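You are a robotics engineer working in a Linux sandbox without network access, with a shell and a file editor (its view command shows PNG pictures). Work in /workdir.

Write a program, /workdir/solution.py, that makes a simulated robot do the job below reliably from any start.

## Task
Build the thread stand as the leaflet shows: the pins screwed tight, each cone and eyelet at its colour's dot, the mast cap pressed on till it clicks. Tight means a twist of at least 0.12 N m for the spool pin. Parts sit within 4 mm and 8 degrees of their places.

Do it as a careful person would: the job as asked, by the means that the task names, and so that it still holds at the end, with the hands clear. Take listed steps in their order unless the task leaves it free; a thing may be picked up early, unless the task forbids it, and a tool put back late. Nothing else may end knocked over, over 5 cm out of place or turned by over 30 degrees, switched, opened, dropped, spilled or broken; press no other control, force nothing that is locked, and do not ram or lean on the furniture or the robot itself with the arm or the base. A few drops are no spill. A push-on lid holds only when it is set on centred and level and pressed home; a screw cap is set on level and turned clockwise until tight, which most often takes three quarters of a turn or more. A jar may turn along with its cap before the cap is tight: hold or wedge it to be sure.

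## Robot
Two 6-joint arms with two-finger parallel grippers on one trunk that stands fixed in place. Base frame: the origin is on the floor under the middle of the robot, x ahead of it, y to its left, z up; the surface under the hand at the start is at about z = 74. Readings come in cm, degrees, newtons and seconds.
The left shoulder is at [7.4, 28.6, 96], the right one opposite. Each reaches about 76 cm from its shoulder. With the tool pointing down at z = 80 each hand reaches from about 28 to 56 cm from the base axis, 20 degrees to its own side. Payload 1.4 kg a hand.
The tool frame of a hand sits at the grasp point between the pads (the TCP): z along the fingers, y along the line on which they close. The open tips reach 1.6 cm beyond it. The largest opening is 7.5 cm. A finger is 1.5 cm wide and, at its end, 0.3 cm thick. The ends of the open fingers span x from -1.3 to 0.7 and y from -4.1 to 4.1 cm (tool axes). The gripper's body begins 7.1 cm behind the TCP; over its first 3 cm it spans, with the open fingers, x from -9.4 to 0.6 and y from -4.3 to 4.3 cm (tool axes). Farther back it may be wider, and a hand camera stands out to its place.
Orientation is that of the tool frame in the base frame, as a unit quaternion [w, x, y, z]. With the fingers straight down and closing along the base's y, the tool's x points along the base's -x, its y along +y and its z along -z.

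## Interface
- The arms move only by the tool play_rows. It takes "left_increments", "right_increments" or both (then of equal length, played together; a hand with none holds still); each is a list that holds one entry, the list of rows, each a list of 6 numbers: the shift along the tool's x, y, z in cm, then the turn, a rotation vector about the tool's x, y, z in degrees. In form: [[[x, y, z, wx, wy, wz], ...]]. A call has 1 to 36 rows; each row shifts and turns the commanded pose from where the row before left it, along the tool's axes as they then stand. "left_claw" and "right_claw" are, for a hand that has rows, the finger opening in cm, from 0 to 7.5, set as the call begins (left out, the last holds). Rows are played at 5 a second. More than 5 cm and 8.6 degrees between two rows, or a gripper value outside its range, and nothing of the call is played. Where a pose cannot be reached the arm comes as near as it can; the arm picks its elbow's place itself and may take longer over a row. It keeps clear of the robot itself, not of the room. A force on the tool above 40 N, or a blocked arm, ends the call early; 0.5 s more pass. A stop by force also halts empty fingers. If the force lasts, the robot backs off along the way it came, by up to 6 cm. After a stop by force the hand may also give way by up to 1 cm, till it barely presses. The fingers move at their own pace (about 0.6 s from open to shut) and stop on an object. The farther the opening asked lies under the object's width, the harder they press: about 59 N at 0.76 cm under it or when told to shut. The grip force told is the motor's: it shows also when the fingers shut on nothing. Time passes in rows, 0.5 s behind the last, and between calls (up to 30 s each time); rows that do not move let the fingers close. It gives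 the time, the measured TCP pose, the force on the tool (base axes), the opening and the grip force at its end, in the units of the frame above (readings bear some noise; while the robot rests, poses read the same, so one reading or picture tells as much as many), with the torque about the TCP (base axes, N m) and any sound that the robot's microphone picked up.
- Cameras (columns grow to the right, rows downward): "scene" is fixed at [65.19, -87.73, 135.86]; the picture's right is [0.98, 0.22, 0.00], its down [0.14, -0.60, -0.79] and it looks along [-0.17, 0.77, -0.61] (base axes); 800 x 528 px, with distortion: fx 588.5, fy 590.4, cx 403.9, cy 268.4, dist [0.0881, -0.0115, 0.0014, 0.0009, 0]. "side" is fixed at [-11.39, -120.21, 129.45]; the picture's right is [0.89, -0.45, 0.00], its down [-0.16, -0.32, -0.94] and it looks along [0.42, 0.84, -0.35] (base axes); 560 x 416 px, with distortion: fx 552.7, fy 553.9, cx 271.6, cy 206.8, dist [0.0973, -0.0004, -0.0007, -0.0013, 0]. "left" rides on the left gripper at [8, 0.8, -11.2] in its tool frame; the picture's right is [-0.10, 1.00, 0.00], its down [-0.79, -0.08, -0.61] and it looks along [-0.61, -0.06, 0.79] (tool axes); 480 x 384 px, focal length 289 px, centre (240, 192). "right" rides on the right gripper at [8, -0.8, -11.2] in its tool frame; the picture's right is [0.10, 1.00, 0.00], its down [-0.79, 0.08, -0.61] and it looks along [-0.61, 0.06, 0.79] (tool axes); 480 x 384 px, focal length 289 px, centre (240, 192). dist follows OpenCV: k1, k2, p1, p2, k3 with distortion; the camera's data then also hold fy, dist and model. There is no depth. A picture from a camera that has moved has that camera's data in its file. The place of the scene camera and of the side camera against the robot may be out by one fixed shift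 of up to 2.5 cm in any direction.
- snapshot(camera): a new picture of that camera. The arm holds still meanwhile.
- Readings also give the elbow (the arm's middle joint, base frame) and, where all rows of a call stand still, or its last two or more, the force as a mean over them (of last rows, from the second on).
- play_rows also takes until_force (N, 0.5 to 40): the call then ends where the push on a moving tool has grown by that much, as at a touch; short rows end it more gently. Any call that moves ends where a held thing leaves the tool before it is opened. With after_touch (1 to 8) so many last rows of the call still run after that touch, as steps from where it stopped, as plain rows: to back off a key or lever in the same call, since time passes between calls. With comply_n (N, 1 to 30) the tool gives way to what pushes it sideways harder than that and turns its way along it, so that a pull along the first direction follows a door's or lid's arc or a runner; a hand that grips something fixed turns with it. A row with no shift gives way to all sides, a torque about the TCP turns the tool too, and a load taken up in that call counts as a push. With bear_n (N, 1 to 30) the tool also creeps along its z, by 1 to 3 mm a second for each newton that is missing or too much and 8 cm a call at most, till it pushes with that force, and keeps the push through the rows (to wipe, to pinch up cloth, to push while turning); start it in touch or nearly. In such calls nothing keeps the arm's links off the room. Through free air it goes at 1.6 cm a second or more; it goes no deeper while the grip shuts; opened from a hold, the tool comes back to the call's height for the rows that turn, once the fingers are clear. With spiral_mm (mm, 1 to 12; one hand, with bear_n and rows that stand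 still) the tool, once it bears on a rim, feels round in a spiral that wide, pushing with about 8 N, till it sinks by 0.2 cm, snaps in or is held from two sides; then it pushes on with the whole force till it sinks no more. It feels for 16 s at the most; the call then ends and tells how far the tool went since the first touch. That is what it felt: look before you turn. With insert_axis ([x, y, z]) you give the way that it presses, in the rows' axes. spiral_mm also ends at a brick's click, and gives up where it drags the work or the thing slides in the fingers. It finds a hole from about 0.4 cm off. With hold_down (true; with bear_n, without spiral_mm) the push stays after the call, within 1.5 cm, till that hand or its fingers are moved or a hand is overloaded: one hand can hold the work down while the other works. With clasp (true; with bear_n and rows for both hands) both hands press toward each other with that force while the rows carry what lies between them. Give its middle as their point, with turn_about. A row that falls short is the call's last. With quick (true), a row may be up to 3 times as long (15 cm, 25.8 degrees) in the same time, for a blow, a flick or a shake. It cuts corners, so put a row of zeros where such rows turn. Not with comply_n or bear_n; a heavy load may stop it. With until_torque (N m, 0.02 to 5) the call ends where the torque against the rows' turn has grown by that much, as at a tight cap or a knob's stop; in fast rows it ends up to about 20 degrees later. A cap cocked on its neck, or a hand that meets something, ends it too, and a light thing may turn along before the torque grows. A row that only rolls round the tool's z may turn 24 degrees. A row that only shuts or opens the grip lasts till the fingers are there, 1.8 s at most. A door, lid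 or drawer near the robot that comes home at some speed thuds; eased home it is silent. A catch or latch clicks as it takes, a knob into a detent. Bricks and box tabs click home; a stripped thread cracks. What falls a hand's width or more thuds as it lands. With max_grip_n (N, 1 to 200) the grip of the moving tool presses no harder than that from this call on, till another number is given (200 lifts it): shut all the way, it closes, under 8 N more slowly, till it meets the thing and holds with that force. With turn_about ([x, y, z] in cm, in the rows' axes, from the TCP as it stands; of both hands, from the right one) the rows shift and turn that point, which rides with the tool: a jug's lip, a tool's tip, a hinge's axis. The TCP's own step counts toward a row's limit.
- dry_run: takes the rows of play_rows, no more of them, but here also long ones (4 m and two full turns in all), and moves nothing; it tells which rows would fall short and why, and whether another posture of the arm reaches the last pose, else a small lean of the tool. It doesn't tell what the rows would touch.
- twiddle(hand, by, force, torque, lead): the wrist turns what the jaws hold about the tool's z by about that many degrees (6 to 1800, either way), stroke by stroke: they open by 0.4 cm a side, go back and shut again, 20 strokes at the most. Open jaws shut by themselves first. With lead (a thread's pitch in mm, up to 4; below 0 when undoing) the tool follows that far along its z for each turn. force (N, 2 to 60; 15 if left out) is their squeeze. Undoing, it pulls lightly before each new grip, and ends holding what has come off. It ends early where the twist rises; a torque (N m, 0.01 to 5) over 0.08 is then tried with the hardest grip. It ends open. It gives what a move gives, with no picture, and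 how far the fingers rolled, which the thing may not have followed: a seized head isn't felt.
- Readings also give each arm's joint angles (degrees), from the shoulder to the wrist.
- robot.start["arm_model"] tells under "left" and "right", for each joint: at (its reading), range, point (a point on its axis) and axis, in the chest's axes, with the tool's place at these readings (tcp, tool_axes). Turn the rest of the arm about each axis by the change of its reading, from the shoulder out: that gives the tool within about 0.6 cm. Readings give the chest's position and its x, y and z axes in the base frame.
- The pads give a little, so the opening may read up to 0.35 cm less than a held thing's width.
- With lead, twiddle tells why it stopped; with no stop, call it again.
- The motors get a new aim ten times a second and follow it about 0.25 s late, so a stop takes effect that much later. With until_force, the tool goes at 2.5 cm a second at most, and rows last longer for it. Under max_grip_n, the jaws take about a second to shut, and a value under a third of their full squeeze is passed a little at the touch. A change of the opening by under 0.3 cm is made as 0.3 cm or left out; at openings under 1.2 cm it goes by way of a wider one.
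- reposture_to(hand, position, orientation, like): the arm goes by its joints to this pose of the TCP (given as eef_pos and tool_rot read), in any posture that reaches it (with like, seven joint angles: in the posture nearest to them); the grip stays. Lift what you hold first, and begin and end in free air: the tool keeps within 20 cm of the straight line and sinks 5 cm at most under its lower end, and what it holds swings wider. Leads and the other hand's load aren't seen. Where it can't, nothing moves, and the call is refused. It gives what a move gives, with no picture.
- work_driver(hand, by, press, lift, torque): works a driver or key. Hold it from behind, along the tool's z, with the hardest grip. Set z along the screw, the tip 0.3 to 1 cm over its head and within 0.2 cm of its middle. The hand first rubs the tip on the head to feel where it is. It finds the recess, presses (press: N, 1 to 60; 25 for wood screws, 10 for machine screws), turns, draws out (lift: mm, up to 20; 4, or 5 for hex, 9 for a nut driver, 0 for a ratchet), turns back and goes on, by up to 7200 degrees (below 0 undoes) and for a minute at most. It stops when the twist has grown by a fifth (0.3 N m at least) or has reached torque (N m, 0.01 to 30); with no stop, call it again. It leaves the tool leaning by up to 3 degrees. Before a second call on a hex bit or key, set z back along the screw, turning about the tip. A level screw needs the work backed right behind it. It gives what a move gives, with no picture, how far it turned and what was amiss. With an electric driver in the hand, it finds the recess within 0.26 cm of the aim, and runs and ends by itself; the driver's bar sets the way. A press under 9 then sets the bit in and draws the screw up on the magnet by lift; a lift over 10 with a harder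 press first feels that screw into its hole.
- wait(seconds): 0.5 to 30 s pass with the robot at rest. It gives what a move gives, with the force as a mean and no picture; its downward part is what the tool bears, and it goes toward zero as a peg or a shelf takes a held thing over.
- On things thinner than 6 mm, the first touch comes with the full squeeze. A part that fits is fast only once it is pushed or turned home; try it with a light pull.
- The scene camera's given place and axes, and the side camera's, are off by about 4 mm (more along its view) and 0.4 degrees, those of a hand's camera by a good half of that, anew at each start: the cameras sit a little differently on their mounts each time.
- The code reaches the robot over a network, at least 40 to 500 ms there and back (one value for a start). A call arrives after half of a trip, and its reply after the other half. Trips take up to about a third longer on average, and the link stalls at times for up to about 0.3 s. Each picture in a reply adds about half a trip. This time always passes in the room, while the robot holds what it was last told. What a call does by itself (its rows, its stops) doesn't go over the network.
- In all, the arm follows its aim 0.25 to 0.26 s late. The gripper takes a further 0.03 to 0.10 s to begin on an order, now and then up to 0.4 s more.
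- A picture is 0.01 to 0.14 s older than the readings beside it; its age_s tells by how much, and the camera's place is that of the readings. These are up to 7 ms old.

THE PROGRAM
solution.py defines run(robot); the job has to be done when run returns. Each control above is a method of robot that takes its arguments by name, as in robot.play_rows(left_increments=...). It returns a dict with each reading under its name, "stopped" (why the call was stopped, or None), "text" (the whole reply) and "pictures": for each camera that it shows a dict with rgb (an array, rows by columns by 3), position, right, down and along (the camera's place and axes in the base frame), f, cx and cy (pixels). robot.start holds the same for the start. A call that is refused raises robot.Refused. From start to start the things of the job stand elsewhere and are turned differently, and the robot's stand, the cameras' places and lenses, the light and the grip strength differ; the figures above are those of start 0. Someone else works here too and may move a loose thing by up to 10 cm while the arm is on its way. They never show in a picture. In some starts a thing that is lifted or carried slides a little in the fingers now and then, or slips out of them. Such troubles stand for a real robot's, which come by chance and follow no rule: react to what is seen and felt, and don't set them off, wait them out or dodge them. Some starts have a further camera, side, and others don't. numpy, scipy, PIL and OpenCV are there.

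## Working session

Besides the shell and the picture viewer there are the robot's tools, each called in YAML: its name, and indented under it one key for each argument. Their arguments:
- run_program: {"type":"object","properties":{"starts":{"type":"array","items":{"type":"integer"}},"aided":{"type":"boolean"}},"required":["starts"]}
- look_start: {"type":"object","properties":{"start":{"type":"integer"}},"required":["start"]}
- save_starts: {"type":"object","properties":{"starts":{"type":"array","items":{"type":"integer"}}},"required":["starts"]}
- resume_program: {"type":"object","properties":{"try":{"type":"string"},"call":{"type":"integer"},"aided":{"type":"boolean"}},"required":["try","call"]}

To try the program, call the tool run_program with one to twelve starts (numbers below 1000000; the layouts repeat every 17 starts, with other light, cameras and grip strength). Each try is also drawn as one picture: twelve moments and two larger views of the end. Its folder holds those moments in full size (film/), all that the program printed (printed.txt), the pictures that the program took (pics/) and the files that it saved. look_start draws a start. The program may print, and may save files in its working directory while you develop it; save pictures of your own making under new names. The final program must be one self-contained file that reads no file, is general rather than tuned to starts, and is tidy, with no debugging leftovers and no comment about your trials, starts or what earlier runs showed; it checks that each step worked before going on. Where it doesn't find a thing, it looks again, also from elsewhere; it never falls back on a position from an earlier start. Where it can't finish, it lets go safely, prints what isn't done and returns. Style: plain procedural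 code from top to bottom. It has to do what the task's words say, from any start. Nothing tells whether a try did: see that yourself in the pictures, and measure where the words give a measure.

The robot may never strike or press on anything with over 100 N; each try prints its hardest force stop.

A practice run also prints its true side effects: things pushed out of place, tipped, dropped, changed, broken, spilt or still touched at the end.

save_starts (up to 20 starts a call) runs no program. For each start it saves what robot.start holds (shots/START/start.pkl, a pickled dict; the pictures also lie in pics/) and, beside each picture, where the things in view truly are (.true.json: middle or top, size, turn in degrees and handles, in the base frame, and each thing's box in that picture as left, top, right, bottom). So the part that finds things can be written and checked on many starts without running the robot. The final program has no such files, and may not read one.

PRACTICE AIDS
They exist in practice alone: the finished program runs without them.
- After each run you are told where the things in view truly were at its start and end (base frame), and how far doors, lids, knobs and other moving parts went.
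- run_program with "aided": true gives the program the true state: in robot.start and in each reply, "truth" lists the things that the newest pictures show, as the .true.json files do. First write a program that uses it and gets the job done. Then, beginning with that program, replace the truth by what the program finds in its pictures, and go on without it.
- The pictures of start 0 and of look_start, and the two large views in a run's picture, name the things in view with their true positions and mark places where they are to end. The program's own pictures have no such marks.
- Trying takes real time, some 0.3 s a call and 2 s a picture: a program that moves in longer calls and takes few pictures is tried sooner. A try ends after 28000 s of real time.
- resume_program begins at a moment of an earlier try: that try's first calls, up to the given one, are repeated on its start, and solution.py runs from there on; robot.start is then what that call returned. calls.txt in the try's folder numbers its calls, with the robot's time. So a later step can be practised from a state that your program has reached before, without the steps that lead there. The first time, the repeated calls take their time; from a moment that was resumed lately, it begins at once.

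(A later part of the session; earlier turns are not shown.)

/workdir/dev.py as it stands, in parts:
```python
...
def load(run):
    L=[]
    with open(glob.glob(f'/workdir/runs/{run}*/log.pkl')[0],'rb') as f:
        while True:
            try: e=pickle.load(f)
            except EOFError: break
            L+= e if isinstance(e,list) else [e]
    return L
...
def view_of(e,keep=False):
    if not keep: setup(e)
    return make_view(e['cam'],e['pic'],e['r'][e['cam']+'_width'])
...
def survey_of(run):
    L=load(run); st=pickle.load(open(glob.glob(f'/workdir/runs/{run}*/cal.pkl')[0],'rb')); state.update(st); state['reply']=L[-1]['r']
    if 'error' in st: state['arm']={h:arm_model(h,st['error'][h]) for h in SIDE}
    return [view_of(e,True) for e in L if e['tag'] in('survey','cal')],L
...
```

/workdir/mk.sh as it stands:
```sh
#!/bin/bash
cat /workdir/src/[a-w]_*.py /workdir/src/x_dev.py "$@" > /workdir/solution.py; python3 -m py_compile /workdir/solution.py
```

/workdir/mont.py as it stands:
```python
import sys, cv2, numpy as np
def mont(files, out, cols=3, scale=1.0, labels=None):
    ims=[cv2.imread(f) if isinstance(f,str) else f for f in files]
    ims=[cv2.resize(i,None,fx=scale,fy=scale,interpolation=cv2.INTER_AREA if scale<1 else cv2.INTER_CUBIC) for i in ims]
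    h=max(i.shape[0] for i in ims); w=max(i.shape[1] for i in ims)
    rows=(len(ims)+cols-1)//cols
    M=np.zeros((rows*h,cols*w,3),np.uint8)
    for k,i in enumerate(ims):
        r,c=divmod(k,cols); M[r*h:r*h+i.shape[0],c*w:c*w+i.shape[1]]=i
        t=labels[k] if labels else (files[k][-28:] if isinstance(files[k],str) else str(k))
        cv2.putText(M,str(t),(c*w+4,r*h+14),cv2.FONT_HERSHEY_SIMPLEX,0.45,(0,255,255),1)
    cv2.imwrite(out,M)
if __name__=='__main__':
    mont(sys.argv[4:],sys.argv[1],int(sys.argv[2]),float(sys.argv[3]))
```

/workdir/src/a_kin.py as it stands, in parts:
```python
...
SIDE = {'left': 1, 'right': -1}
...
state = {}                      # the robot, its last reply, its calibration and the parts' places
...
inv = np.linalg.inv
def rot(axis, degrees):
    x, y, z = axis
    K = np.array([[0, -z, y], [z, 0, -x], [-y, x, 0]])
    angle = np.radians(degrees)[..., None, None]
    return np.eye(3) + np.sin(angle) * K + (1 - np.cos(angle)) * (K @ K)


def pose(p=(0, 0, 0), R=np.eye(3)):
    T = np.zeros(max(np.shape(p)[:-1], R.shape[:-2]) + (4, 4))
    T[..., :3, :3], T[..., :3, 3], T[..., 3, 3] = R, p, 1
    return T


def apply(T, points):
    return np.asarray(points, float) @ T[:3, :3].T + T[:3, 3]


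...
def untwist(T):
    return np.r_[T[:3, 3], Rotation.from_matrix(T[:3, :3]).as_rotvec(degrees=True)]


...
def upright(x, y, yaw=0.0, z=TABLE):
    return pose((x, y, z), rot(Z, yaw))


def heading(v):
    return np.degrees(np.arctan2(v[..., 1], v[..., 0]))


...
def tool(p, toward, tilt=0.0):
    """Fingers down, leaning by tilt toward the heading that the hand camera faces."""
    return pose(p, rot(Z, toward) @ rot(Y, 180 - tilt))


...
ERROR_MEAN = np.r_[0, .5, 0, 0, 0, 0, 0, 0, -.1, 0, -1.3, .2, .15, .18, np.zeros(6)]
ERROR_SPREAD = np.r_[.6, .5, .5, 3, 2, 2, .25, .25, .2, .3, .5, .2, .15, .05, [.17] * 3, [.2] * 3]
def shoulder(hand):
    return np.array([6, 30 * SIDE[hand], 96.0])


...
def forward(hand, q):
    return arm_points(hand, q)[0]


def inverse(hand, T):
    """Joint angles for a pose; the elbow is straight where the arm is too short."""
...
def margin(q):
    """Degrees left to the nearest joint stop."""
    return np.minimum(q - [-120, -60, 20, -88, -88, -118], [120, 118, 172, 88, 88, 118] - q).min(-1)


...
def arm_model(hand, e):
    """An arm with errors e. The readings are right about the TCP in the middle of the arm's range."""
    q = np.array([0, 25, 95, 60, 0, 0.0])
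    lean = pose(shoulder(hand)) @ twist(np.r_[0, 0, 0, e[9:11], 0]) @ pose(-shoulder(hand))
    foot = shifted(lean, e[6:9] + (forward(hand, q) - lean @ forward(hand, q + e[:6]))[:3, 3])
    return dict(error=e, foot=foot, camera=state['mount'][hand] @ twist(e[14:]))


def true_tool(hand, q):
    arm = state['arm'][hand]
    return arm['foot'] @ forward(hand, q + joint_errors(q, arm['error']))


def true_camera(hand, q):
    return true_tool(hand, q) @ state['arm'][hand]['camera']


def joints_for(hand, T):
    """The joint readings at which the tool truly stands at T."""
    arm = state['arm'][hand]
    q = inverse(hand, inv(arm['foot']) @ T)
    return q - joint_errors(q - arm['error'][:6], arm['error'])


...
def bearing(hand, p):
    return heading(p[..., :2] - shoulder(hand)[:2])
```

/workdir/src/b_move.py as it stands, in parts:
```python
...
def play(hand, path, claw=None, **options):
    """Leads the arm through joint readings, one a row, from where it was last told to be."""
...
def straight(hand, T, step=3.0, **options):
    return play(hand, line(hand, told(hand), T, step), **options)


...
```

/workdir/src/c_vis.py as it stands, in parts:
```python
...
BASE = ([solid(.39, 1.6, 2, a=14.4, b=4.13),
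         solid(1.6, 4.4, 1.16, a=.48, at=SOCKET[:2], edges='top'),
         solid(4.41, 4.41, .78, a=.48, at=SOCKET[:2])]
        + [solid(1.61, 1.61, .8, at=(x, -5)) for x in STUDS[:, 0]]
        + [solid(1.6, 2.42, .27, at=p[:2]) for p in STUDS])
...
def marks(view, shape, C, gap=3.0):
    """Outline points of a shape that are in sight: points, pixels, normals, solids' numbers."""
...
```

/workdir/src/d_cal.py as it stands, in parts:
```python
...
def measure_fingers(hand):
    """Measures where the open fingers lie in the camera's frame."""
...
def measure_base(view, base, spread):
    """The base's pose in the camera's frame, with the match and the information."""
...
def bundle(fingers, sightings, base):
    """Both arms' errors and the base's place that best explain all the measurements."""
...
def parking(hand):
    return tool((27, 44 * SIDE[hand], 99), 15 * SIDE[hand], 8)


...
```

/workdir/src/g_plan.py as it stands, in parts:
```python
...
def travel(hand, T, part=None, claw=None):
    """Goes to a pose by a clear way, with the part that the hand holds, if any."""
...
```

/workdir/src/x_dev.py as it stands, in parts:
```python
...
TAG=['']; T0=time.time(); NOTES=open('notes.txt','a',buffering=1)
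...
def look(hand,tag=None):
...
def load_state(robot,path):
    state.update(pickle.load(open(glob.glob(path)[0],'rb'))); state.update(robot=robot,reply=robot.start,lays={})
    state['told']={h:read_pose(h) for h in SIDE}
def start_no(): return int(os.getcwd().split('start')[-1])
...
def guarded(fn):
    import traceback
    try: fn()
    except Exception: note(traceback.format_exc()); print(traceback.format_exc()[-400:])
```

```bash
cd /workdir && cat > q2.py <<'E'
from dev import *
D={}
for s in sys.argv[1:]:
    V,L=survey_of(f'021_start{s}'); B=state['base']; tags=[e['tag'] for e in L if e['tag'] in('survey','cal')]
    if s=='19': V.append(view_of(load('022')[3],True)); tags.append('job')
    S=[]
    for v,t in zip(V,tags):
        n=len(marks(v,BASE,inv(v['eye'])@B)[0])
        if n<150: continue
        m=measure_base(v,B,2); m2=measure_base(v,v['eye']@m[0],1)
        m=max(m,m2,key=lambda m:m[1])
        if m[1]>.7: S.append((dict(hand=v['hand'],q=v['q'],tag=t,n=n),m))
    Fi=[]
    for e in L[:2]:
        h=e['cam']; state['arm'][h]=arm_model(h,ERROR_MEAN); v=view_of(e,True)
        import dev; dev.look=lambda hand:v
        Fi.append((h,measure_fingers(h)))
    t=[t for t in state['truth0'] if 'base' in t['name']][0]
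    D[s]=dict(S=S,F=Fi,B=B,mount=state['mount'],truth=(t['centre'],t['yaw']),error=state['error'])
    print(s,len(S),[round(float(f[1][1]),2) for f in Fi])
pickle.dump(D,open(f'v/cal{sys.argv[1]}.pkl','wb'))
E
(python3 q2.py 17 18 19 20 21 & python3 q2.py 22 23 24 25; wait); cat > q3.py <<'E'
from dev import *
D={**pickle.load(open('v/cal17.pkl','rb')),**pickle.load(open('v/cal22.pkl','rb'))}
def resid(S,B):
    return np.array([untwist(inv(pose(B[:3,3]))@true_camera(v['hand'],v['q'])@m[0]@inv(B)@pose(B[:3,3])) for v,m in S])
if __name__=='__main__':
  for s,d in D.items():
    state['mount']=d['mount']; state['arm']={h:arm_model(h,d['error'][h]) for h in SIDE}
    r0=resid(d['S'],d['B']); B=bundle(d['F'],d['S'],d['B']); r=resid(d['S'],B)
    print(s,'before',r0.std(0),'all',r.std(0),abs(r).max(0)[:3],B[:2,3]-d['truth'][0][:2])
    if s=='19':
        for (v,m),x in zip(d['S'],r): print('  ',v['hand'][0],v['tag'],v['n'],v['q'].round(),x)
        for h in SIDE: print(state['arm'][h]['error'])
E
python3 q3.py
```

```text
22 21 [0.99, 0.96]
23 19 [0.99, 1.0]
24 22 [0.98, 0.89]
25 22 [0.99, 0.95]
17 21 [0.97, 0.93]
18 21 [0.96, 0.96]
19 21 [0.99, 0.61]
20 21 [0.99, 0.92]
21 20 [0.98, 0.99]
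17 before [0.2  0.11 0.28 0.25 0.36 0.12] all [0.19 0.1  0.27 0.22 0.34 0.11] [0.68 0.24 1.22] [ 0.06 -0.06]
18 before [0.09 0.14 0.07 0.12 0.23 0.11] all [0.08 0.11 0.06 0.08 0.2  0.11] [0.25 0.3  0.16] [-0.09  0.01]
19 before [0.35 0.13 0.08 0.16 0.39 0.16] all [0.3  0.1  0.1  0.15 0.33 0.14] [1.04 0.26 0.3 ] [ 0.13 -0.25]
   l survey 310 [-24.  20.  86.  48.  -5. -12.] [-0.09  0.26 -0.02  0.23  0.07  0.  ]
   l survey 246 [-35.  22.  80.  69.  -2. -16.] [-0.2   0.15 -0.02  0.14  0.28  0.04]
   r survey 225 [-11.   8.  98.  68.  -0.  -4.] [-0.11  0.   -0.05 -0.09  0.24  0.05]
   r survey 450 [24. 20. 87. 48.  5. 11.] [-0.02 -0.02  0.01 -0.15  0.04 -0.17]
   r survey 305 [35. 23. 79. 69.  2. 16.] [-0.09 -0.    0.08 -0.06  0.24 -0.13]
   r survey 241 [47. 39. 54. 85. -2. 19.] [-0.31 -0.1   0.06 -0.08  0.43 -0.1 ]
   l cal 376 [-39.  39.  68.  42.   1.   1.] [-0.06  0.04 -0.07  0.1  -0.12  0.15]
   l cal 384 [-74.  51.  52.  69. -48. -81.] [-0.3  -0.05  0.09  0.05 -0.15 -0.06]
   l cal 383 [-69.  16. 110.  23. -40. -48.] [-0.17 -0.09  0.3   0.07 -0.08  0.22]
   l cal 375 [-38.  -7. 139.  -2.   2.   1.] [-0.18 -0.07  0.28  0.05  0.12 -0.02]
   l cal 299 [-22.  33.  61.  66.  22.  44.] [-0.19  0.05  0.06  0.29 -0.47 -0.14]
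   l cal 359 [ -8.  17. 109.  25.  43.  50.] [-0.23  0.15  0.11 -0.07  0.05 -0.12]
   l cal 381 [-3. 54. 47. 75. 50. 85.] [ 0.43 -0.09 -0.04 -0.41 -0.1   0.33]
   r cal 461 [24. 50. 43. 77. -0.  4.] [ 0.42  0.03  0.19 -0.1  -0.4  -0.11]
   r cal 357 [-20.  27.  93.  61. -49. -90.] [-0.   -0.05  0.04  0.18 -0.03  0.09]
   r cal 379 [ 11. -32. 155.  10. -15. -13.] [-0.25 -0.01  0.06 -0.1   0.16 -0.18]
   r cal 375 [ 27.  -3. 106.  47.   3.   7.] [-0.03  0.02  0.08 -0.09  0.14 -0.11]
   r cal 388 [ 65.   8. 118.  38.  46.  68.] [-0.12  0.09  0.05 -0.1  -0.1  -0.  ]
   r cal 370 [59. 38. 61. 80. 40. 89.] [ 0.07  0.01 -0.04 -0.06 -0.05 -0.13]
   r cal 303 [  4.  46.  60.  66. -29. 106.] [ 0.01 -0.01  0.07 -0.04 -0.12  0.16]
   l job 436 [-31.  69.  34.  62.   2.  -2.] [ 1.04 -0.22  0.09 -0.07 -1.18  0.22]
[-0.46  1.6  -0.68  4.61 -1.85  0.62 -0.1   0.19  0.2  -0.11 -0.83  0.16 -0.07  0.27  0.02 -0.17 -0.48 -0.29 -0.02  0.01]
[-0.16  1.06 -0.47  4.58 -0.11 -0.36  0.1  -0.19 -0.14  0.15 -1.06 -0.02  0.35  0.21  0.18 -0.13  0.52 -0.36 -0.07 -0.17]
20 before [0.29 0.16 0.14 0.13 0.27 0.16] all [0.27 0.12 0.12 0.09 0.25 0.15] [1.03 0.27 0.46] [-0.06 -0.14]
21 before [0.06 0.12 0.04 0.11 0.2  0.13] all [0.05 0.12 0.04 0.11 0.17 0.12] [0.1  0.43 0.13] [ 0.04 -0.06]
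22 before [0.08 0.11 0.07 0.1  0.17 0.1 ] all [0.07 0.09 0.07 0.1  0.17 0.09] [0.18 0.24 0.24] [ 0.06 -0.11]
23 before [0.09 0.09 0.08 0.11 0.15 0.1 ] all [0.06 0.08 0.05 0.07 0.13 0.09] [0.13 0.17 0.13] [ 0.02 -0.02]
24 before [0.28 0.1  0.14 0.16 0.31 0.14] all [0.23 0.08 0.13 0.18 0.22 0.11] [0.9  0.17 0.42] [0.   0.12]
25 before [0.07 0.12 0.09 0.13 0.18 0.12] all [0.06 0.1  0.08 0.13 0.17 0.12] [0.14 0.19 0.18] [ 0.1  -0.17]
```

```bash
cd /workdir && cat > q4.py <<'E'
from q3 import *
rows=[]
for s,d in D.items():
    state['mount']=d['mount']; state['arm']={h:arm_model(h,d['error'][h]) for h in SIDE}
    r=resid(d['S'],d['B'])
    for (v,m),x in zip(d['S'],r):
        R=rot(Z,-v['q'][0]); rows.append((v['q'][2],s,v['hand'][0],v['tag'][:3],v['n'],round(float(m[1]),2),v['q'].round(),np.r_[R@x[:3],R@x[3:]]))
for r in sorted(rows,key=lambda r:r[0]):
    if r[0]<52 or abs(r[-1][:3]).max()>.45: print(*r[1:])
E
python3 q4.py
```

```text
20 r cal 429 0.96 [37. 58. 24. 77. 21. 43.] [-0.01  0.13 -0.01  0.16  0.07  0.12]
17 l cal 322 0.87 [-23.  52.  26.  81.  22.  42.] [-0.53 -0.15 -1.3   0.24  1.33 -0.15]
20 l cal 378 0.91 [-53.  57.  28.  75. -34. -57.] [ 0.2   1.    0.32  0.3  -0.34  0.55]
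24 l cal 371 0.91 [-27.  60.  30.  81.  29.  70.] [-0.19 -0.17 -0.38 -0.07  0.32 -0.26]
19 l job 436 0.75 [-31.  69.  34.  62.   2.  -2.] [ 1.27  0.4   0.18  0.55 -1.05  0.2 ]
18 r cal 498 0.94 [17. 55. 34. 80. -1. -4.] [ 0.04 -0.06  0.04 -0.06 -0.15 -0.12]
21 l cal 386 0.93 [-32.  54.  36.  81.   1.  -1.] [-0.01  0.05  0.03  0.16 -0.18  0.07]
22 l cal 310 0.94 [-35.  48.  36.  76.  -1.  -5.] [ 0.05 -0.12  0.17  0.09 -0.2  -0.03]
23 l cal 317 0.93 [-8. 53. 37. 77. 39. 67.] [-0.03  0.14  0.09  0.21 -0.05 -0.04]
17 l cal 425 0.83 [-38.  55.  41.  55.   2.   1.] [ 0.36  0.12 -0.14  0.23 -0.14  0.09]
17 r cal 342 0.86 [  4.  54.  41.  77. -30. -73.] [-0.02 -0.1   0.08 -0.35 -0.71 -0.02]
19 r cal 461 0.95 [24. 50. 43. 77. -0.  4.] [ 0.18 -0.14  0.11 -0.27 -0.04 -0.22]
20 l cal 320 0.88 [-6. 50. 43. 67. 36. 58.] [ 0.3   0.28  0.13  0.33 -0.49  0.04]
18 l cal 339 0.87 [-42.  48.  44.  58.   0.  -2.] [ 0.01  0.06  0.01  0.11 -0.07  0.11]
21 l cal 337 0.93 [ -12.   54.   47.   73.   30. -104.] [-0.02  0.04  0.02 -0.06 -0.32 -0.08]
19 l cal 381 0.78 [-3. 54. 47. 75. 50. 85.] [ 0.55 -0.14 -0.01 -0.24 -0.31  0.31]
23 r cal 416 0.91 [25. 48. 48. 64.  1.  4.] [-0.02 -0.05  0.04 -0.08  0.05 -0.03]
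25 l cal 402 0.92 [-44.  45.  50.  55.   4.   5.] [-0.03  0.15  0.04  0.07  0.13  0.28]
23 r cal 374 0.89 [62. 52. 50. 80. 49. 93.] [ 0.02  0.1   0.02 -0.01 -0.03  0.17]
21 r cal 295 0.87 [ 18.  52.  50.  68. -28. 110.] [ 0.01 -0.02  0.07  0.04 -0.2   0.13]
22 r cal 414 0.94 [47. 43. 51. 74. 27. 65.] [-0.05 -0.02  0.    0.3  -0.01  0.1 ]
20 l sur 156 0.99 [-47.  39.  54.  85.   1. -19.] [-0.72 -0.35 -0.26 -0.39  0.73 -0.02]
19 r sur 241 0.93 [47. 39. 54. 85. -2. 19.] [-0.58  0.2  -0.05  0.24  0.64 -0.22]
24 l sur 164 0.95 [-18.   9. 100.  79.   1.  -7.] [-0.77 -0.48 -0.28 -0.32  0.81 -0.29]
24 r cal 291 0.94 [ 55. -48. 157.  26.  26.  25.] [-0.52  0.71  0.26 -0.28  0.21  0.18]
```

```bash
cd /workdir && cat > q5.py <<'E'
from q3 import *
import dev
base_spread=ERROR_SPREAD.copy()
for name,sp in (('loose',np.r_[2,3,3,4,3,3,1,1,1,1,1.5,.5,.3,.2,[.25]*3,[.3]*3]),):
  dev.ERROR_SPREAD[:]=sp
  for s,d in D.items():
    state['mount']=d['mount']; state['arm']={h:arm_model(h,d['error'][h]) for h in SIDE}
    B=bundle(d['F'],d['S'],d['B']); r=resid(d['S'],B)
    print(s,r.std(0),abs(r).max(0)[:3],B[:2,3]-d['truth'][0][:2])
    for h in SIDE: print('    ',state['arm'][h]['error'][:14])
E
python3 q5.py
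```

```text
17 [0.18 0.12 0.29 0.23 0.33 0.12] [0.41 0.35 1.28] [ 0.06 -0.01]
     [-0.63  2.4   2.11 -5.24 -1.49 -0.55  0.    0.09 -0.51 -1.04 -1.49  0.36  0.1   0.4 ]
     [ 0.71  0.97  0.09  0.05  2.07  0.5   0.   -0.09 -0.05  0.18 -1.37  0.18  0.04  0.23]
18 [0.08 0.1  0.05 0.09 0.2  0.11] [0.26 0.3  0.15] [-0.11  0.  ]
     [ 0.06  1.44 -1.12  0.29  0.    1.71  0.06  0.12 -0.07  0.02 -1.11  0.26  0.15  0.18]
     [ 0.15  2.12 -0.59  2.35  0.12 -0.32 -0.05 -0.12 -0.1   0.28 -1.94  0.14  0.27  0.22]
19 [0.28 0.1  0.1  0.16 0.36 0.13] [1.   0.24 0.34] [ 0.2  -0.26]
     [-0.7   2.26 -0.94  5.42 -1.9   0.48 -0.22  0.21  0.35 -0.45 -1.08  0.47 -0.88  0.62]
     [-0.17  1.29 -0.72  4.72 -0.09 -0.29  0.21 -0.2  -0.14  0.28 -1.2  -0.02  0.43  0.3 ]
20 [0.24 0.13 0.11 0.11 0.22 0.14] [0.9  0.32 0.39] [-0.14 -0.14]
     [ 0.1   2.33 -1.06  3.17  0.51  4.49  0.11  0.12 -0.18 -0.08 -2.04  0.39  0.88  0.49]
     [ 0.25  1.59 -0.41  0.06  0.91 -0.26 -0.07 -0.13 -0.25  0.16 -1.63  0.2   0.24  0.12]
21 [0.05 0.12 0.04 0.12 0.17 0.13] [0.1  0.43 0.14] [ 0.05 -0.07]
     [ 0.76  1.11 -0.5  -1.74  2.77 -0.45  0.06  0.04 -0.06  0.24 -1.22  0.08  0.07  0.19]
     [-0.54  1.31 -0.44  0.99 -1.92  2.24 -0.05 -0.04 -0.16 -0.01 -1.64  0.2   0.16  0.23]
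22 [0.07 0.09 0.06 0.12 0.18 0.09] [0.18 0.24 0.19] [ 0.04 -0.11]
     [ 0.16  1.94 -0.3  -3.6   0.94  1.95  0.02  0.14 -0.19 -0.28 -1.83  0.09  0.18  0.17]
     [-0.05  1.34 -0.34 -2.52 -0.52 -0.16 -0.02 -0.14 -0.18  0.05 -1.47  0.11  0.06  0.29]
23 [0.05 0.07 0.05 0.07 0.14 0.09] [0.12 0.15 0.1 ] [0.01 0.  ]
     [-0.19  1.94 -1.03 -0.72 -0.85 -2.82  0.01  0.09 -0.24 -0.38 -1.31  0.25  0.15  0.19]
     [ 0.23  1.42  0.22  0.85 -0.16  2.14 -0.   -0.09 -0.15  0.29 -1.63  0.2   0.11  0.34]
24 [0.23 0.09 0.13 0.19 0.22 0.11] [0.88 0.2  0.45] [-0.01  0.11]
     [-0.33  1.33  0.68 -2.66 -0.01  1.24  0.08  0.09 -0.13  0.04 -1.63  0.14  0.04  0.23]
     [ 0.62  0.55 -0.57 -6.54  2.46  0.63 -0.07 -0.09 -0.05  0.3  -0.8  -0.12  0.12  0.12]
25 [0.06 0.09 0.08 0.13 0.16 0.11] [0.16 0.16 0.18] [ 0.09 -0.16]
     [-0.27  1.09  0.14  2.56 -0.73  0.94  0.01  0.12  0.08  0.01 -0.88  0.11  0.18  0.34]
     [ 0.28  0.6  -0.8  -3.69  1.54  1.27  0.   -0.12 -0.03  0.14 -0.52 -0.12  0.19  0.31]
```

```bash
cd /workdir && cat > q6.py <<'E'
from q3 import *
for s,h in (('19','left'),('19','right'),('24','right'),('17','left'),('23','left')):
    d=D[s]; state['mount']=d['mount']; state['arm']={h:arm_model(h,d['error'][h]) for h in SIDE}
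    B=upright(*d['B'][:2,3],heading(d['B'][:,0])); print(s,h,d['error'][h][:6],state['arm'][h]['foot'][:3,3])
    for v,m in d['S']:
        if v['hand']!=h: continue
        T=B@inv(m[0])@inv(state['arm'][h]['camera']); R=forward(h,v['q']); q=v['q']
        print('  ',v['n'],q.round(),round(q[1:4].sum()),'tcp err',rot(Z,-q[0])@(T-R)[:3,3],'rot',rot(Z,-q[0])@untwist(T@inv(R))[3:],'dq',inverse(h,T)-q)
E
python3 q6.py
```

```text
19 left [-0.49  0.7  -0.23  5.01 -1.78  0.63] [ 3.38 -0.22 -0.73]
   310 [-24.  20.  86.  48.  -5. -12.] 154 tcp err [-0.12  0.68 -0.79] rot [ 2.    4.44 -0.36] dq [ 0.15  3.96 -4.64  4.99 -1.63  1.27]
   246 [-35.  22.  80.  69.  -2. -16.] 171 tcp err [-0.29  1.11 -0.32] rot [ 2.38  4.25 -0.92] dq [ 0.53  3.6  -4.2   4.74 -2.21  1.72]
   376 [-39.  39.  68.  42.   1.   1.] 150 tcp err [-0.4   1.24 -1.01] rot [ 2.26  4.66 -0.3 ] dq [ 0.71  4.22 -6.2   6.64 -1.55  1.96]
   384 [-74.  51.  52.  69. -48. -81.] 173 tcp err [-1.05  1.86 -0.57] rot [ 2.47  5.59 -0.68] dq [ 1.48  2.02 -1.62  2.33 -2.3   3.71]
   383 [-69.  16. 110.  23. -40. -48.] 149 tcp err [-1.05  1.86 -1.18] rot [ 2.48  5.42 -0.33] dq [ 1.98  1.93 -0.19  0.78 -1.07  4.35]
   375 [-38.  -7. 139.  -2.   2.   1.] 130 tcp err [-0.02  1.42 -1.75] rot [2.21 4.55 0.52] dq [ 1.61  4.25 -2.34  2.68 -0.74  2.42]
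   299 [-22.  33.  61.  66.  22.  44.] 159 tcp err [ 0.13  1.02 -0.97] rot [ 1.81  4.68 -0.23] dq [ 0.64  6.5  -9.48  8.21 -1.47  1.51]
   359 [ -8.  17. 109.  25.  43.  50.] 152 tcp err [ 0.42  0.26 -1.23] rot [2.02 4.17 0.16] dq [-0.39  4.27 -4.93  5.19 -2.04  0.53]
   381 [-3. 54. 47. 75. 50. 85.] 177 tcp err [-0.27  0.14 -0.57] rot [ 2.28  4.29 -1.17] dq [ -0.5    7.94 -14.59  11.76  -2.25   1.07]
   436 [-31.  69.  34.  62.   2.  -2.] 166 tcp err [-1.44  0.77 -0.59] rot [ 1.81  5.55 -0.95] dq [  0.23   9.38 -17.62  13.82  -1.55   1.51]
19 right [-0.13  1.29 -0.97  4.99 -0.09 -0.13] [ 3.69  0.02 -0.89]
   225 [-11.   8.  98.  68.  -0.  -4.] 173 tcp err [-0.17  0.18 -0.34] rot [0.51 4.07 0.08] dq [ 0.05  3.44 -2.88  3.51 -0.52  0.02]
   450 [24. 20. 87. 48.  5. 11.] 155 tcp err [-0.3  -0.92 -0.91] rot [-0.24  4.23  0.28] dq [-1.21  3.38 -3.57  4.3  -0.33 -1.48]
   305 [35. 23. 79. 69.  2. 16.] 171 tcp err [-0.53 -1.17 -0.54] rot [-0.59  4.18  0.21] dq [-1.43  2.97 -2.82  3.94  0.44 -1.71]
   241 [47. 39. 54. 85. -2. 19.] 178 tcp err [-0.54 -1.5  -0.49] rot [-0.98  3.99  0.15] dq [-1.55  3.48 -4.17  4.69  1.04 -1.71]
   461 [24. 50. 43. 77. -0.  4.] 170 tcp err [-0.66 -0.87 -0.51] rot [-0.07  4.62  0.21] dq [ -0.98   6.19 -10.11   8.55  -0.04  -1.2 ]
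   357 [-20.  27.  93.  61. -49. -90.] 181 tcp err [ 0.19  0.51 -0.34] rot [ 0.44  3.81 -0.15] dq [ 0.58  3.49 -4.2   3.68 -0.49  1.1 ]
   379 [ 11. -32. 155.  10. -15. -13.] 132 tcp err [ 0.46 -0.64 -1.68] rot [-0.22  3.97  0.08] dq [-1.82  6.71 -1.47 -0.83 -1.17 -1.58]
   375 [ 27.  -3. 106.  47.   3.   7.] 150 tcp err [-0.37 -0.98 -1.14] rot [-0.44  4.16  0.19] dq [-1.63  2.87 -1.36  2.54 -0.4  -1.85]
   388 [ 65.   8. 118.  38.  46.  68.] 164 tcp err [-1.06 -1.84 -0.91] rot [-0.7   5.12 -0.02] dq [-3.04  1.72 -0.04  0.11  0.02 -4.55]
   370 [59. 38. 61. 80. 40. 89.] 179 tcp err [-1.02 -1.48 -0.56] rot [-0.63  4.85  0.07] dq [-1.71  2.07 -1.91  3.19  0.71 -2.32]
   303 [  4.  46.  60.  66. -29. 106.] 173 tcp err [ 0.2  -0.37 -0.73] rot [-0.15  4.51 -0.05] dq [-0.4   5.8  -9.33  8.25  0.14 -0.42]
24 right [ 0.52  0.52 -0.56 -6.59  2.47  0.91] [-1.64  0.5  -0.12]
   170 [24. 21. 87. 47.  5. 12.] 155 tcp err [-0.02  1.29  1.49] rot [-1.72 -7.32 -1.34] dq [ 2.88 -6.46  7.43 -7.92  3.7   2.79]
   376 [35. 22. 80. 69.  2. 16.] 171 tcp err [0.49 1.7  0.52] rot [-2.56 -7.72 -0.81] dq [ 3.87 -6.14  7.42 -8.61  3.79  3.93]
   300 [47. 39. 53. 88. -1. 19.] 181 tcp err [ 1.07  2.12 -0.27] rot [-3.15 -7.47 -0.32] dq [  4.09  -5.94   9.23 -10.62   3.63   4.22]
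   237 [18.  9. 99. 79. -1.  8.] 187 tcp err [ 0.01  0.86 -0.51] rot [-2.37 -8.   -0.2 ] dq [ 3.11 -7.1   7.1  -7.93  2.41  3.42]
   368 [28. 30. 75. 65. -1. -2.] 171 tcp err [0.3  1.39 0.6 ] rot [-2.25 -7.45 -0.76] dq [ 2.97 -6.73  8.9  -9.54  3.23  3.07]
   341 [ -22.   30.   89.   75.  -48. -108.] 194 tcp err [-0.57 -1.25 -0.32] rot [-2.   -7.14  0.35] dq [-1.2  -6.67  9.13 -8.42  2.19 -1.66]
   314 [-18. -23. 145.  33. -46. -59.] 156 tcp err [-0.36 -1.1   0.87] rot [-1.65 -7.46 -1.46] dq [-2.03 -8.99  4.26 -1.54  1.08 -1.71]
   341 [ 27.   4. 117.  29.  -3.  -1.] 151 tcp err [-0.04  1.36  1.53] rot [-1.72 -7.52 -1.44] dq [ 3.87 -6.6   5.93 -6.84  4.51  3.41]
   291 [ 55. -48. 157.  26.  26.  25.] 136 tcp err [1.09 1.61 1.99] rot [-1.35 -7.94 -1.93] dq [10.49 -2.55 -0.12 -0.83 10.38  8.3 ]
   341 [ 78.  24.  96.  69.  48. 102.] 189 tcp err [2.65 2.72 0.32] rot [-3.3  -7.49  0.22] dq [ 5.5   1.97 -2.46 -0.04  2.8   8.93]
   296 [  6.  28.  90.  54. -29. 109.] 171 tcp err [-0.59  0.34  0.72] rot [-2.18 -7.05 -1.  ] dq [  1.33  -7.21   9.46 -10.19   2.72   2.01]
17 left [-0.35  1.48  1.37 -4.56 -1.5  -0.52] [-0.08 -0.43  1.04]
   304 [-24.  20.  87.  47.  -5. -12.] 154 tcp err [-0.1  -0.41  0.  ] rot [ 0.57 -2.36  0.66] dq [-0.92 -2.26  3.69 -3.67 -1.24 -1.15]
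   239 [-34.  23.  78.  70.  -2. -16.] 171 tcp err [ 0.08 -0.48 -0.24] rot [ 1.16 -2.27  0.59] dq [-1.23 -2.07  3.41 -3.51 -1.49 -1.59]
   425 [-38.  55.  41.  55.   2.   1.] 150 tcp err [-0.01 -0.62  0.1 ] rot [ 0.97 -1.68  0.79] dq [-1.07 -3.    5.86 -4.56 -1.8  -1.09]
   369 [-69.  37.  77.  43. -45. -60.] 157 tcp err [ 0.57 -0.86 -0.01] rot [ 1.73 -2.03  0.4 ] dq [-1.64  0.35  0.5  -1.65 -2.42 -1.69]
   379 [-59.  12. 117.   8. -28. -28.] 137 tcp err [ 0.16 -0.62  0.39] rot [ 0.99 -1.87  0.9 ] dq [-1.6  -0.51  0.85 -1.56 -2.46 -1.28]
   372 [-37.   3. 131.  -3.   3.   1.] 130 tcp err [-0.06 -0.34  0.3 ] rot [ 0.64 -1.77  1.03] dq [-1.28 -1.14  1.67 -2.33 -2.2  -0.95]
   386 [-31.  25.  93.  24.  12.  14.] 142 tcp err [-0.06 -0.37  0.18] rot [ 0.96 -1.69  1.06] dq [-1.04 -1.51  2.51 -2.89 -2.09 -1.03]
   322 [-23.  52.  26.  81.  22.  42.] 159 tcp err [ 0.39 -0.07  0.85] rot [ 1.13 -3.09  0.9 ] dq [-0.54 -4.99  7.95 -6.39 -1.61 -0.94]
   367 [-7. 42. 71. 49. 48. 65.] 162 tcp err [-0.26  0.12 -0.13] rot [ 1.48 -1.11  0.68] dq [-0.35 -2.07  3.54 -3.09 -1.74 -0.71]
23 left [-0.22  1.28 -0.68 -0.77 -0.86 -2.97] [ 0.87  0.14 -0.22]
   346 [-24.  20.  87.  47.  -5. -11.] 155 tcp err [-0.16 -0.33 -0.  ] rot [-0.47 -1.22  2.65] dq [-0.51 -1.31  2.06 -1.68 -0.95 -3.06]
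   232 [-35.  22.  80.  69.  -2. -16.] 171 tcp err [-0.08 -0.41 -0.19] rot [ 0.78 -1.14  2.73] dq [-0.88 -1.33  2.25 -1.88 -1.39 -3.44]
   387 [-34.  49.  53.  49.   4.   5.] 150 tcp err [-0.29 -0.43 -0.13] rot [-0.28 -0.46  2.64] dq [-0.63 -1.74  3.56 -2.44 -1.4  -2.98]
   370 [-67.  47.  59.  58. -47. -71.] 165 tcp err [ 0.32 -0.45 -0.33] rot [ 0.98 -2.44  1.77] dq [-0.9   0.21  0.98 -1.05 -1.66 -3.47]
   371 [-54.  22.  87.  40. -26. -37.] 150 tcp err [ 0.07 -0.45 -0.14] rot [-0.01 -1.86  2.45] dq [-0.94 -0.49  1.46 -1.34 -1.74 -3.28]
   375 [-42.   1. 132.  -2.  -8.  -8.] 131 tcp err [-0.12 -0.3   0.12] rot [-1.18 -1.01  2.28] dq [-0.78 -0.65  0.84 -0.75 -1.56 -2.91]
   359 [-18.   6. 127.   2.  25.  21.] 135 tcp err [-0.22 -0.02 -0.02] rot [-1.02  0.29  2.4 ] dq [-0.22 -0.75  1.24 -1.34 -1.17 -2.81]
   342 [-5. 28. 93. 33. 44. 54.] 154 tcp err [-0.35  0.09 -0.12] rot [-0.01  1.13  2.23] dq [-0.09 -1.05  1.79 -1.62 -1.03 -2.9 ]
   317 [-8. 53. 37. 77. 39. 67.] 166 tcp err [-0.44  0.04 -0.37] rot [0.28 1.01 2.34] dq [-0.15 -3.04  6.32 -4.11 -0.89 -2.97]
```

```bash
cd /workdir && cat > src/t16.py <<'E'
def run(robot):
    load_state(robot,f'/workdir/v/s{start_no()}.pkl'); TAG[0]='sweep'
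    B=state['base']['pose']
    def job():
        for hand in SIDE:
            b=bearing(hand,apply(B,[0,0,0])+[0,3*SIDE[hand],0]); u=rot(Z,b)[:,0]
            for tilt,z in ((5,83),(30,88)):
                for k,q3 in enumerate((90,70,58,50,44,38,33,28,23,33,50)):
                    rs=np.arange(30,70,.05); T=pose(shoulder(hand)*[1,1,0]+np.outer(rs,u)+z*Z,tool((0,0,0),b,tilt)[:3,:3]); q=joints_for(hand,T)
                    i=abs(q[:,2]-q3).argmin()
                    if margin(q[i])<1: continue
                    if k==0: travel(hand,T[i],claw=0)
                    else: straight(hand,T[i],step=1)
                    play(hand,[inverse(hand,state['told'][hand])]*3); look(hand)
        travel(hand,parking(hand))
    guarded(job)
E
./mk.sh src/t16.py
```

```text
(no output)
```

resume_program:
  try: "021_start19"
  call: 64

```text
start 19: the program ran to its end; ended at 218 s after 134 calls; force stops 0; side effects: none; picture: runs/023_start19/film.png
truly, at the start (base frame, cm): thread stand base middle [54.5, -8.5, 76.2], turned -81.0 degrees; cone holder middle [37.6, 20.9, 76.2], turned -60.0 degrees; thread cone middle [56.2, -45.7, 79.5], turned -140.0 degrees; cone holder middle [49.5, 21.2, 76.2], turned 3.0 degrees; thread cone middle [38.7, -42.9, 79.5], turned -98.0 degrees; cone holder middle [29.8, 39.0, 76.2], turned -5.0 degrees; thread cone middle [70.0, -34.8, 79.5], turned -19.0 degrees; cone holder middle [61.3, 23.7, 76.2], turned -102.0 degrees; thread cone middle [51.9, -31.7, 79.5], turned -40.0 degrees; mast tube middle [28.2, -38.6, 81.0], turned -73.0 degrees; mast extension middle [30.1, -44.7, 81.1], turned -73.0 degrees; thread guide middle [35.3, -8.7, 74.7], turned 87.0 degrees; spool pin middle [29.0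, 10.4, 74.7], turned -53.0 degrees; spool pin middle [27.6, 20.8, 74.7], turned -168.0 degrees; spool pin middle [31.3, 32.2, 74.7], turned -175.0 degrees; spool pin middle [47.5, 43.0, 74.7], turned -74.0 degrees
truly, at the end (base frame, cm): thread stand base middle [54.5, -8.5, 76.2], turned -81.0 degrees; cone holder middle [37.6, 20.9, 76.2], turned -60.0 degrees; thread cone middle [56.2, -45.7, 79.5], turned -140.0 degrees; cone holder middle [49.5, 21.2, 76.2], turned 3.0 degrees; thread cone middle [38.7, -42.9, 79.5], turned -98.0 degrees; cone holder middle [29.8, 39.0, 76.2], turned -5.0 degrees; thread cone middle [70.0, -34.8, 79.5], turned -19.0 degrees; cone holder middle [61.3, 23.7, 76.2], turned -102.0 degrees; thread cone middle [51.9, -31.7, 79.5], turned -40.0 degrees; mast tube middle [28.2, -38.6, 81.0], turned -73.0 degrees; mast extension middle [30.1, -44.7, 81.1], turned -73.0 degrees; thread guide middle [35.3, -8.7, 74.7], turned 87.0 degrees; spool pin middle [29.0, 10.4, 74.7], turned -53.0 degrees; spool pin middle [27.6, 20.8, 74.7], turned -168.0 degrees; spool pin middle [31.3, 32.2, 74.7], turned -175.0 degrees; spool pin middle [47.5, 43.0, 74.7], turned -74.0 degrees
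```

resume_program:
  try: "021_start24"
  call: 64

```text
start 24: the program ran to its end; ended at 240 s after 134 calls; force stops 0; side effects: none; picture: runs/024_start24/film.png
truly, at the start (base frame, cm): thread stand base middle [47.7, -8.0, 76.2], turned -94.0 degrees; cone holder middle [56.4, 23.2, 76.2], turned -176.0 degrees; thread cone middle [60.0, -47.0, 79.5], turned 135.0 degrees; cone holder middle [30.7, 24.5, 76.2], turned -80.0 degrees; thread cone middle [41.2, -44.5, 79.5], turned -11.0 degrees; cone holder middle [51.7, 36.3, 76.2], turned 179.0 degrees; thread cone middle [53.9, -36.0, 79.5], turned 13.0 degrees; cone holder middle [61.7, -11.5, 76.2], turned -70.0 degrees; thread cone middle [45.4, -31.2, 79.5], turned -75.0 degrees; mast tube middle [29.8, -38.3, 81.0], turned -66.0 degrees; mast extension middle [32.4, -44.2, 81.1], turned -66.0 degrees; thread guide middle [30.1, -12.0, 74.7], turned -124.0 degrees; spool pin middle [33.3, 5.7, 74.7], turned -40.0 degrees; spool pin middle [27.6, 14.5, 74.7], turned 40.0 degrees; spool pin middle [37.2, 13.6, 74.7], turned 2.0 degrees; spool pin middle [33.1, 35.1, 74.7], turned 25.0 degrees
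truly, at the end (base frame, cm): thread stand base middle [47.7, -8.0, 76.2], turned -94.0 degrees; cone holder middle [56.4, 23.2, 76.2], turned -176.0 degrees; thread cone middle [60.0, -47.0, 79.5], turned 135.0 degrees; cone holder middle [30.7, 24.5, 76.2], turned -80.0 degrees; thread cone middle [41.2, -44.5, 79.5], turned -11.0 degrees; cone holder middle [51.7, 36.3, 76.2], turned 179.0 degrees; thread cone middle [53.9, -36.0, 79.5], turned 13.0 degrees; cone holder middle [61.7, -11.5, 76.2], turned -70.0 degrees; thread cone middle [45.4, -31.2, 79.5], turned -75.0 degrees; mast tube middle [29.8, -38.3, 81.0], turned -66.0 degrees; mast extension middle [32.4, -44.2, 81.1], turned -66.0 degrees; thread guide middle [30.1, -12.0, 74.7], turned -124.0 degrees; spool pin middle [33.3, 5.7, 74.7], turned -40.0 degrees; spool pin middle [27.6, 14.5, 74.7], turned 40.0 degrees; spool pin middle [37.2, 13.6, 74.7], turned 2.0 degrees; spool pin middle [33.1, 35.1, 74.7], turned 25.0 degrees
```

```bash
cd /workdir && cat > q7.py <<'E'
from dev import *
run,s=sys.argv[1:3]; L=load(run); B=L[0]['parts'][0]['pose']; S=[]; last=None
for e in L:
    v=view_of(e); h=v['hand']; q=v['q']
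    if len(marks(v,BASE,inv(v['eye'])@B)[0])<120: continue
    m=measure_base(v,B,2); m=max(m,measure_base(v,v['eye']@m[0],1),key=lambda m:m[1])
    if m[1]<.6: continue
    S.append((dict(hand=h,q=q,tag='sweep',n=0),m))
    T=B@inv(m[0])@inv(state['arm'][h]['camera']); M=true_tool(h,q); R=rot(Z,-q[0])
    print(h[0],q.round()[:4],round(float(m[1]),2),'true-model',R@(T-M)[:3,3],R@untwist(T@inv(M))[3:],'q3 true',inverse(h,T)[2].round(1))
pickle.dump(S,open(f'v/sweep{s}.pkl','wb'))
E
(python3 q7.py 023 19 > v/o1 & python3 q7.py 024 24 > v/o2; wait; cat v/o1 v/o2)
```

```text
l [-37.  47.  71.  52.] 0.87 true-model [ 0.03 -0.    0.25] [-0.07  0.16  0.15] q3 true 63.2
l [-36.  54.  58.  58.] 0.92 true-model [-0.13 -0.04  0.16] [-0.09  0.27  0.13] q3 true 49.0
l [-36.  58.  50.  62.] 0.94 true-model [-0.42 -0.12  0.04] [-0.1   0.32  0.18] q3 true 41.0
l [-36.  61.  44.  65.] 0.96 true-model [-0.6  -0.21 -0.  ] [-0.16  0.39  0.13] q3 true 35.1
l [-36.  64.  39.  67.] 0.96 true-model [-0.8  -0.35 -0.07] [-0.14  0.49  0.09] q3 true 28.8
l [-36.  67.  34.  70.] 0.97 true-model [-0.98 -0.46 -0.14] [-0.22  0.43  0.07] q3 true 24.9
l [-36.  70.  28.  73.] 0.96 true-model [-1.2  -0.59 -0.21] [-0.14  0.47  0.02] q3 true 18.8
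l [-36.  73.  23.  75.] 0.96 true-model [-1.38 -0.68 -0.28] [-0.21  0.77  0.05] q3 true 13.8
l [-36.  67.  33.  70.] 0.96 true-model [-1.   -0.63 -0.21] [-0.17  0.59 -0.05] q3 true 22.3
l [-37.  59.  49.  63.] 0.96 true-model [-0.42 -0.4  -0.01] [-0.09  0.45 -0.08] q3 true 39.8
l [-37.  31.  90.  25.] 0.89 true-model [-0.07  0.02  0.15] [-0.2   0.4   0.04] q3 true 84.6
l [-37.  43.  70.  32.] 0.9 true-model [-0.01  0.06  0.02] [-0.21  0.17 -0.08] q3 true 63.3
l [-37.  49.  58.  38.] 0.81 true-model [-0.17  0.07 -0.05] [-0.29  0.2  -0.15] q3 true 50.5
l [-37.  54.  50.  41.] 0.83 true-model [-0.59 -0.04 -0.04] [-0.24  0.44  0.06] q3 true 43.2
l [-37.  57.  44.  44.] 0.84 true-model [-0.79 -0.17 -0.12] [-0.37  0.67  0.02] q3 true 35.9
l [-37.  60.  38.  47.] 0.86 true-model [-0.98 -0.33 -0.17] [-0.37  0.69  0.04] q3 true 31.2
l [-37.  62.  34.  49.] 0.86 true-model [-1.12 -0.4  -0.23] [-0.45  0.88  0.04] q3 true 25.4
l [-37.  65.  28.  52.] 0.87 true-model [-1.33 -0.52 -0.29] [-0.5   0.97 -0.01] q3 true 18.6
l [-37.  67.  24.  54.] 0.88 true-model [-1.46 -0.58 -0.34] [-0.53  0.97 -0.02] q3 true 15.8
l [-37.  63.  33.  50.] 0.85 true-model [-1.2  -0.48 -0.3 ] [-0.49  0.92 -0.1 ] q3 true 25.3
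l [-37.  54.  50.  41.] 0.79 true-model [-0.45 -0.3  -0.21] [-0.42  0.49 -0.4 ] q3 true 41.8
r [22. 35. 91. 44.] 0.96 true-model [ 0.12 -0.06  0.02] [ 0.05 -0.47  0.28] q3 true 86.1
r [22. 47. 71. 52.] 0.92 true-model [ 0.14 -0.05  0.03] [ 0.07 -0.34  0.27] q3 true 63.8
r [22. 53. 59. 57.] 0.91 true-model [ 0.11 -0.1   0.  ] [ 0.09 -0.27  0.21] q3 true 50.2
r [22. 58. 51. 61.] 0.92 true-model [-0.11 -0.06 -0.04] [ 0.15 -0.04  0.1 ] q3 true 41.3
r [22. 61. 45. 64.] 0.91 true-model [-0.38 -0.05 -0.13] [0.18 0.18 0.02] q3 true 34.7
r [22. 64. 40. 67.] 0.9 true-model [-0.56 -0.03 -0.2 ] [ 0.21  0.29 -0.04] q3 true 28.9
r [22. 66. 36. 69.] 0.9 true-model [-0.72  0.03 -0.24] [ 0.23  0.46 -0.07] q3 true 22.1
r [22. 68. 32. 70.] 0.89 true-model [-0.86  0.05 -0.29] [ 0.26  0.55 -0.1 ] q3 true 13.8
r [22. 69. 30. 72.] 0.88 true-model [-0.96  0.08 -0.32] [ 0.26  0.6  -0.13] q3 true 13.8
r [22. 66. 36. 69.] 0.89 true-model [-0.74  0.07 -0.28] [ 0.24  0.49 -0.03] q3 true 23.4
r [22. 58. 51. 61.] 0.91 true-model [-0.15 -0.02 -0.12] [0.14 0.06 0.16] q3 true 41.3
r [22. 30. 90. 25.] 0.9 true-model [-0.01 -0.11  0.01] [0.06 0.03 0.28] q3 true 84.7
r [22. 42. 70. 32.] 0.86 true-model [ 0.04 -0.14  0.1 ] [0.04 0.14 0.21] q3 true 63.1
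r [22. 49. 59. 37.] 0.85 true-model [ 0.28 -0.22 -0.2 ] [0.59 0.45 0.5 ] q3 true 47.0
r [22. 53. 51. 41.] 0.85 true-model [-0.15 -0.13 -0.02] [-0.07  0.44  0.03] q3 true 40.0
r [21. 54. 50. 42.] 0.84 true-model [-0.1  -0.09 -0.25] [0.35 0.67 0.25] q3 true 37.1
l [-39.  36.  91.  51.] 0.96 true-model [ 0.01  0.07 -0.05] [0.35 0.03 0.1 ] q3 true 92.9
l [-39.  48.  70.  59.] 0.97 true-model [-0.05  0.05 -0.23] [ 0.36 -0.35 -0.  ] q3 true 73.6
l [-39.  55.  58.  65.] 0.97 true-model [-0.08  0.08 -0.22] [ 0.33 -0.27  0.07] q3 true 62.4
l [-39.  59.  50.  68.] 0.96 true-model [-0.07  0.07 -0.23] [ 0.31 -0.2   0.08] q3 true 54.7
l [-39.  62.  43.  72.] 0.94 true-model [-0.08  0.05 -0.2 ] [ 0.25 -0.13  0.06] q3 true 48.8
l [-39.  66.  37.  74.] 0.97 true-model [-0.12  0.02 -0.2 ] [ 0.24 -0.04  0.04] q3 true 43.8
l [-39.  68.  33.  77.] 0.96 true-model [-0.15  0.04 -0.21] [ 0.26 -0.07  0.06] q3 true 40.8
l [-39.  71.  27.  80.] 0.97 true-model [-0.17  0.05 -0.22] [ 0.22 -0.02  0.11] q3 true 37.0
l [-39.  72.  24.  81.] 0.96 true-model [-0.12  0.09 -0.38] [0.15 0.17 0.07] q3 true 34.3
l [-39.  68.  33.  76.] 0.96 true-model [-0.17  0.11 -0.28] [ 0.24 -0.02  0.17] q3 true 41.3
l [-39.  59.  51.  68.] 0.96 true-model [-0.06  0.13 -0.26] [ 0.31 -0.15  0.14] q3 true 55.6
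l [-39.  31.  90.  31.] 0.95 true-model [-0.06  0.14 -0.14] [0.05 0.09 0.14] q3 true 92.1
l [-39.  43.  70.  39.] 0.94 true-model [-0.02 -0.02 -0.17] [-0.08  0.25 -0.07] q3 true 72.6
l [-39.  49.  58.  44.] 0.86 true-model [-0.27 -0.02 -0.05] [0.12 0.3  0.09] q3 true 62.3
l [-39.  54.  50.  48.] 0.92 true-model [-0.16 -0.   -0.17] [-0.04  0.35  0.02] q3 true 54.2
l [-39.  57.  44.  50.] 0.96 true-model [-0.11  0.03 -0.23] [-0.14  0.32 -0.01] q3 true 48.9
l [-39.  60.  38.  53.] 0.92 true-model [-0.11 -0.01 -0.28] [-0.19  0.32 -0.08] q3 true 43.6
l [-39.  63.  33.  56.] 0.89 true-model [-0.14 -0.03 -0.29] [-0.17  0.31 -0.11] q3 true 40.0
l [-39.  64.  30.  57.] 0.9 true-model [-0.15  0.01 -0.32] [-0.22  0.35 -0.14] q3 true 37.5
l [-39.  68.  23.  61.] 0.88 true-model [-0.07  0.04 -0.49] [-0.34  0.58 -0.11] q3 true 31.2
l [-39.  63.  33.  55.] 0.88 true-model [-0.15  0.03 -0.29] [-0.11  0.38  0.01] q3 true 39.6
l [-39.  54.  50.  48.] 0.93 true-model [-0.16  0.06 -0.23] [-0.03  0.4   0.11] q3 true 53.8
r [22. 37. 90. 55.] 0.96 true-model [-0.04 -0.07  0.04] [ 0.15 -0.31  0.05] q3 true 99.3
r [22. 49. 70. 64.] 0.92 true-model [ 0.56 -0.32 -0.18] [0.18 0.35 0.08] q3 true 79.2
r [22. 55. 59. 69.] 0.79 true-model [ 0.83 -0.55 -0.36] [0.08 0.52 0.06] q3 true 68.4
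r [22. 59. 51. 73.] 0.89 true-model [ 1.08 -0.7  -0.53] [0.09 0.69 0.  ] q3 true 60.3
r [23. 63. 43. 76.] 0.71 true-model [ 1.14 -0.77 -0.62] [-0.3   0.28 -0.07] q3 true 55.4
r [23. 66. 38. 79.] 0.77 true-model [ 1.35 -1.04 -0.64] [-0.12  1.17 -0.29] q3 true 47.8
r [23. 68. 33. 81.] 0.76 true-model [ 1.51 -1.14 -0.71] [-0.16  1.26 -0.37] q3 true 43.3
r [23. 71. 28. 84.] 0.76 true-model [ 1.67 -1.23 -0.81] [-0.23  1.26 -0.42] q3 true 38.8
r [23. 73. 23. 86.] 0.73 true-model [ 1.79 -1.28 -0.9 ] [-0.36  1.06 -0.42] q3 true 36.3
r [22. 69. 32. 82.] 0.74 true-model [ 1.51 -1.2  -0.79] [-0.26  1.14 -0.49] q3 true 43.4
r [22. 60. 50. 73.] 0.9 true-model [ 1.13 -0.99 -0.61] [ 0.14  0.93 -0.28] q3 true 58.9
r [22. 32. 90. 35.] 0.84 true-model [-0.05 -0.21 -0.03] [0.27 0.3  0.03] q3 true 98.8
r [22. 43. 71. 43.] 0.85 true-model [ 0.31 -0.36 -0.21] [-0.01  0.62 -0.01] q3 true 79.7
r [22. 50. 59. 48.] 0.88 true-model [ 0.72 -0.66 -0.51] [ 0.11  1.09 -0.1 ] q3 true 67.8
r [23. 54. 51. 52.] 0.92 true-model [ 0.48 -0.65 -0.15] [-1.45  0.49 -0.6 ] q3 true 63.3
r [22. 54. 51. 52.] 0.83 true-model [ 1.07 -0.66 -0.77] [-0.88  0.96 -0.71] q3 true 60.2
```

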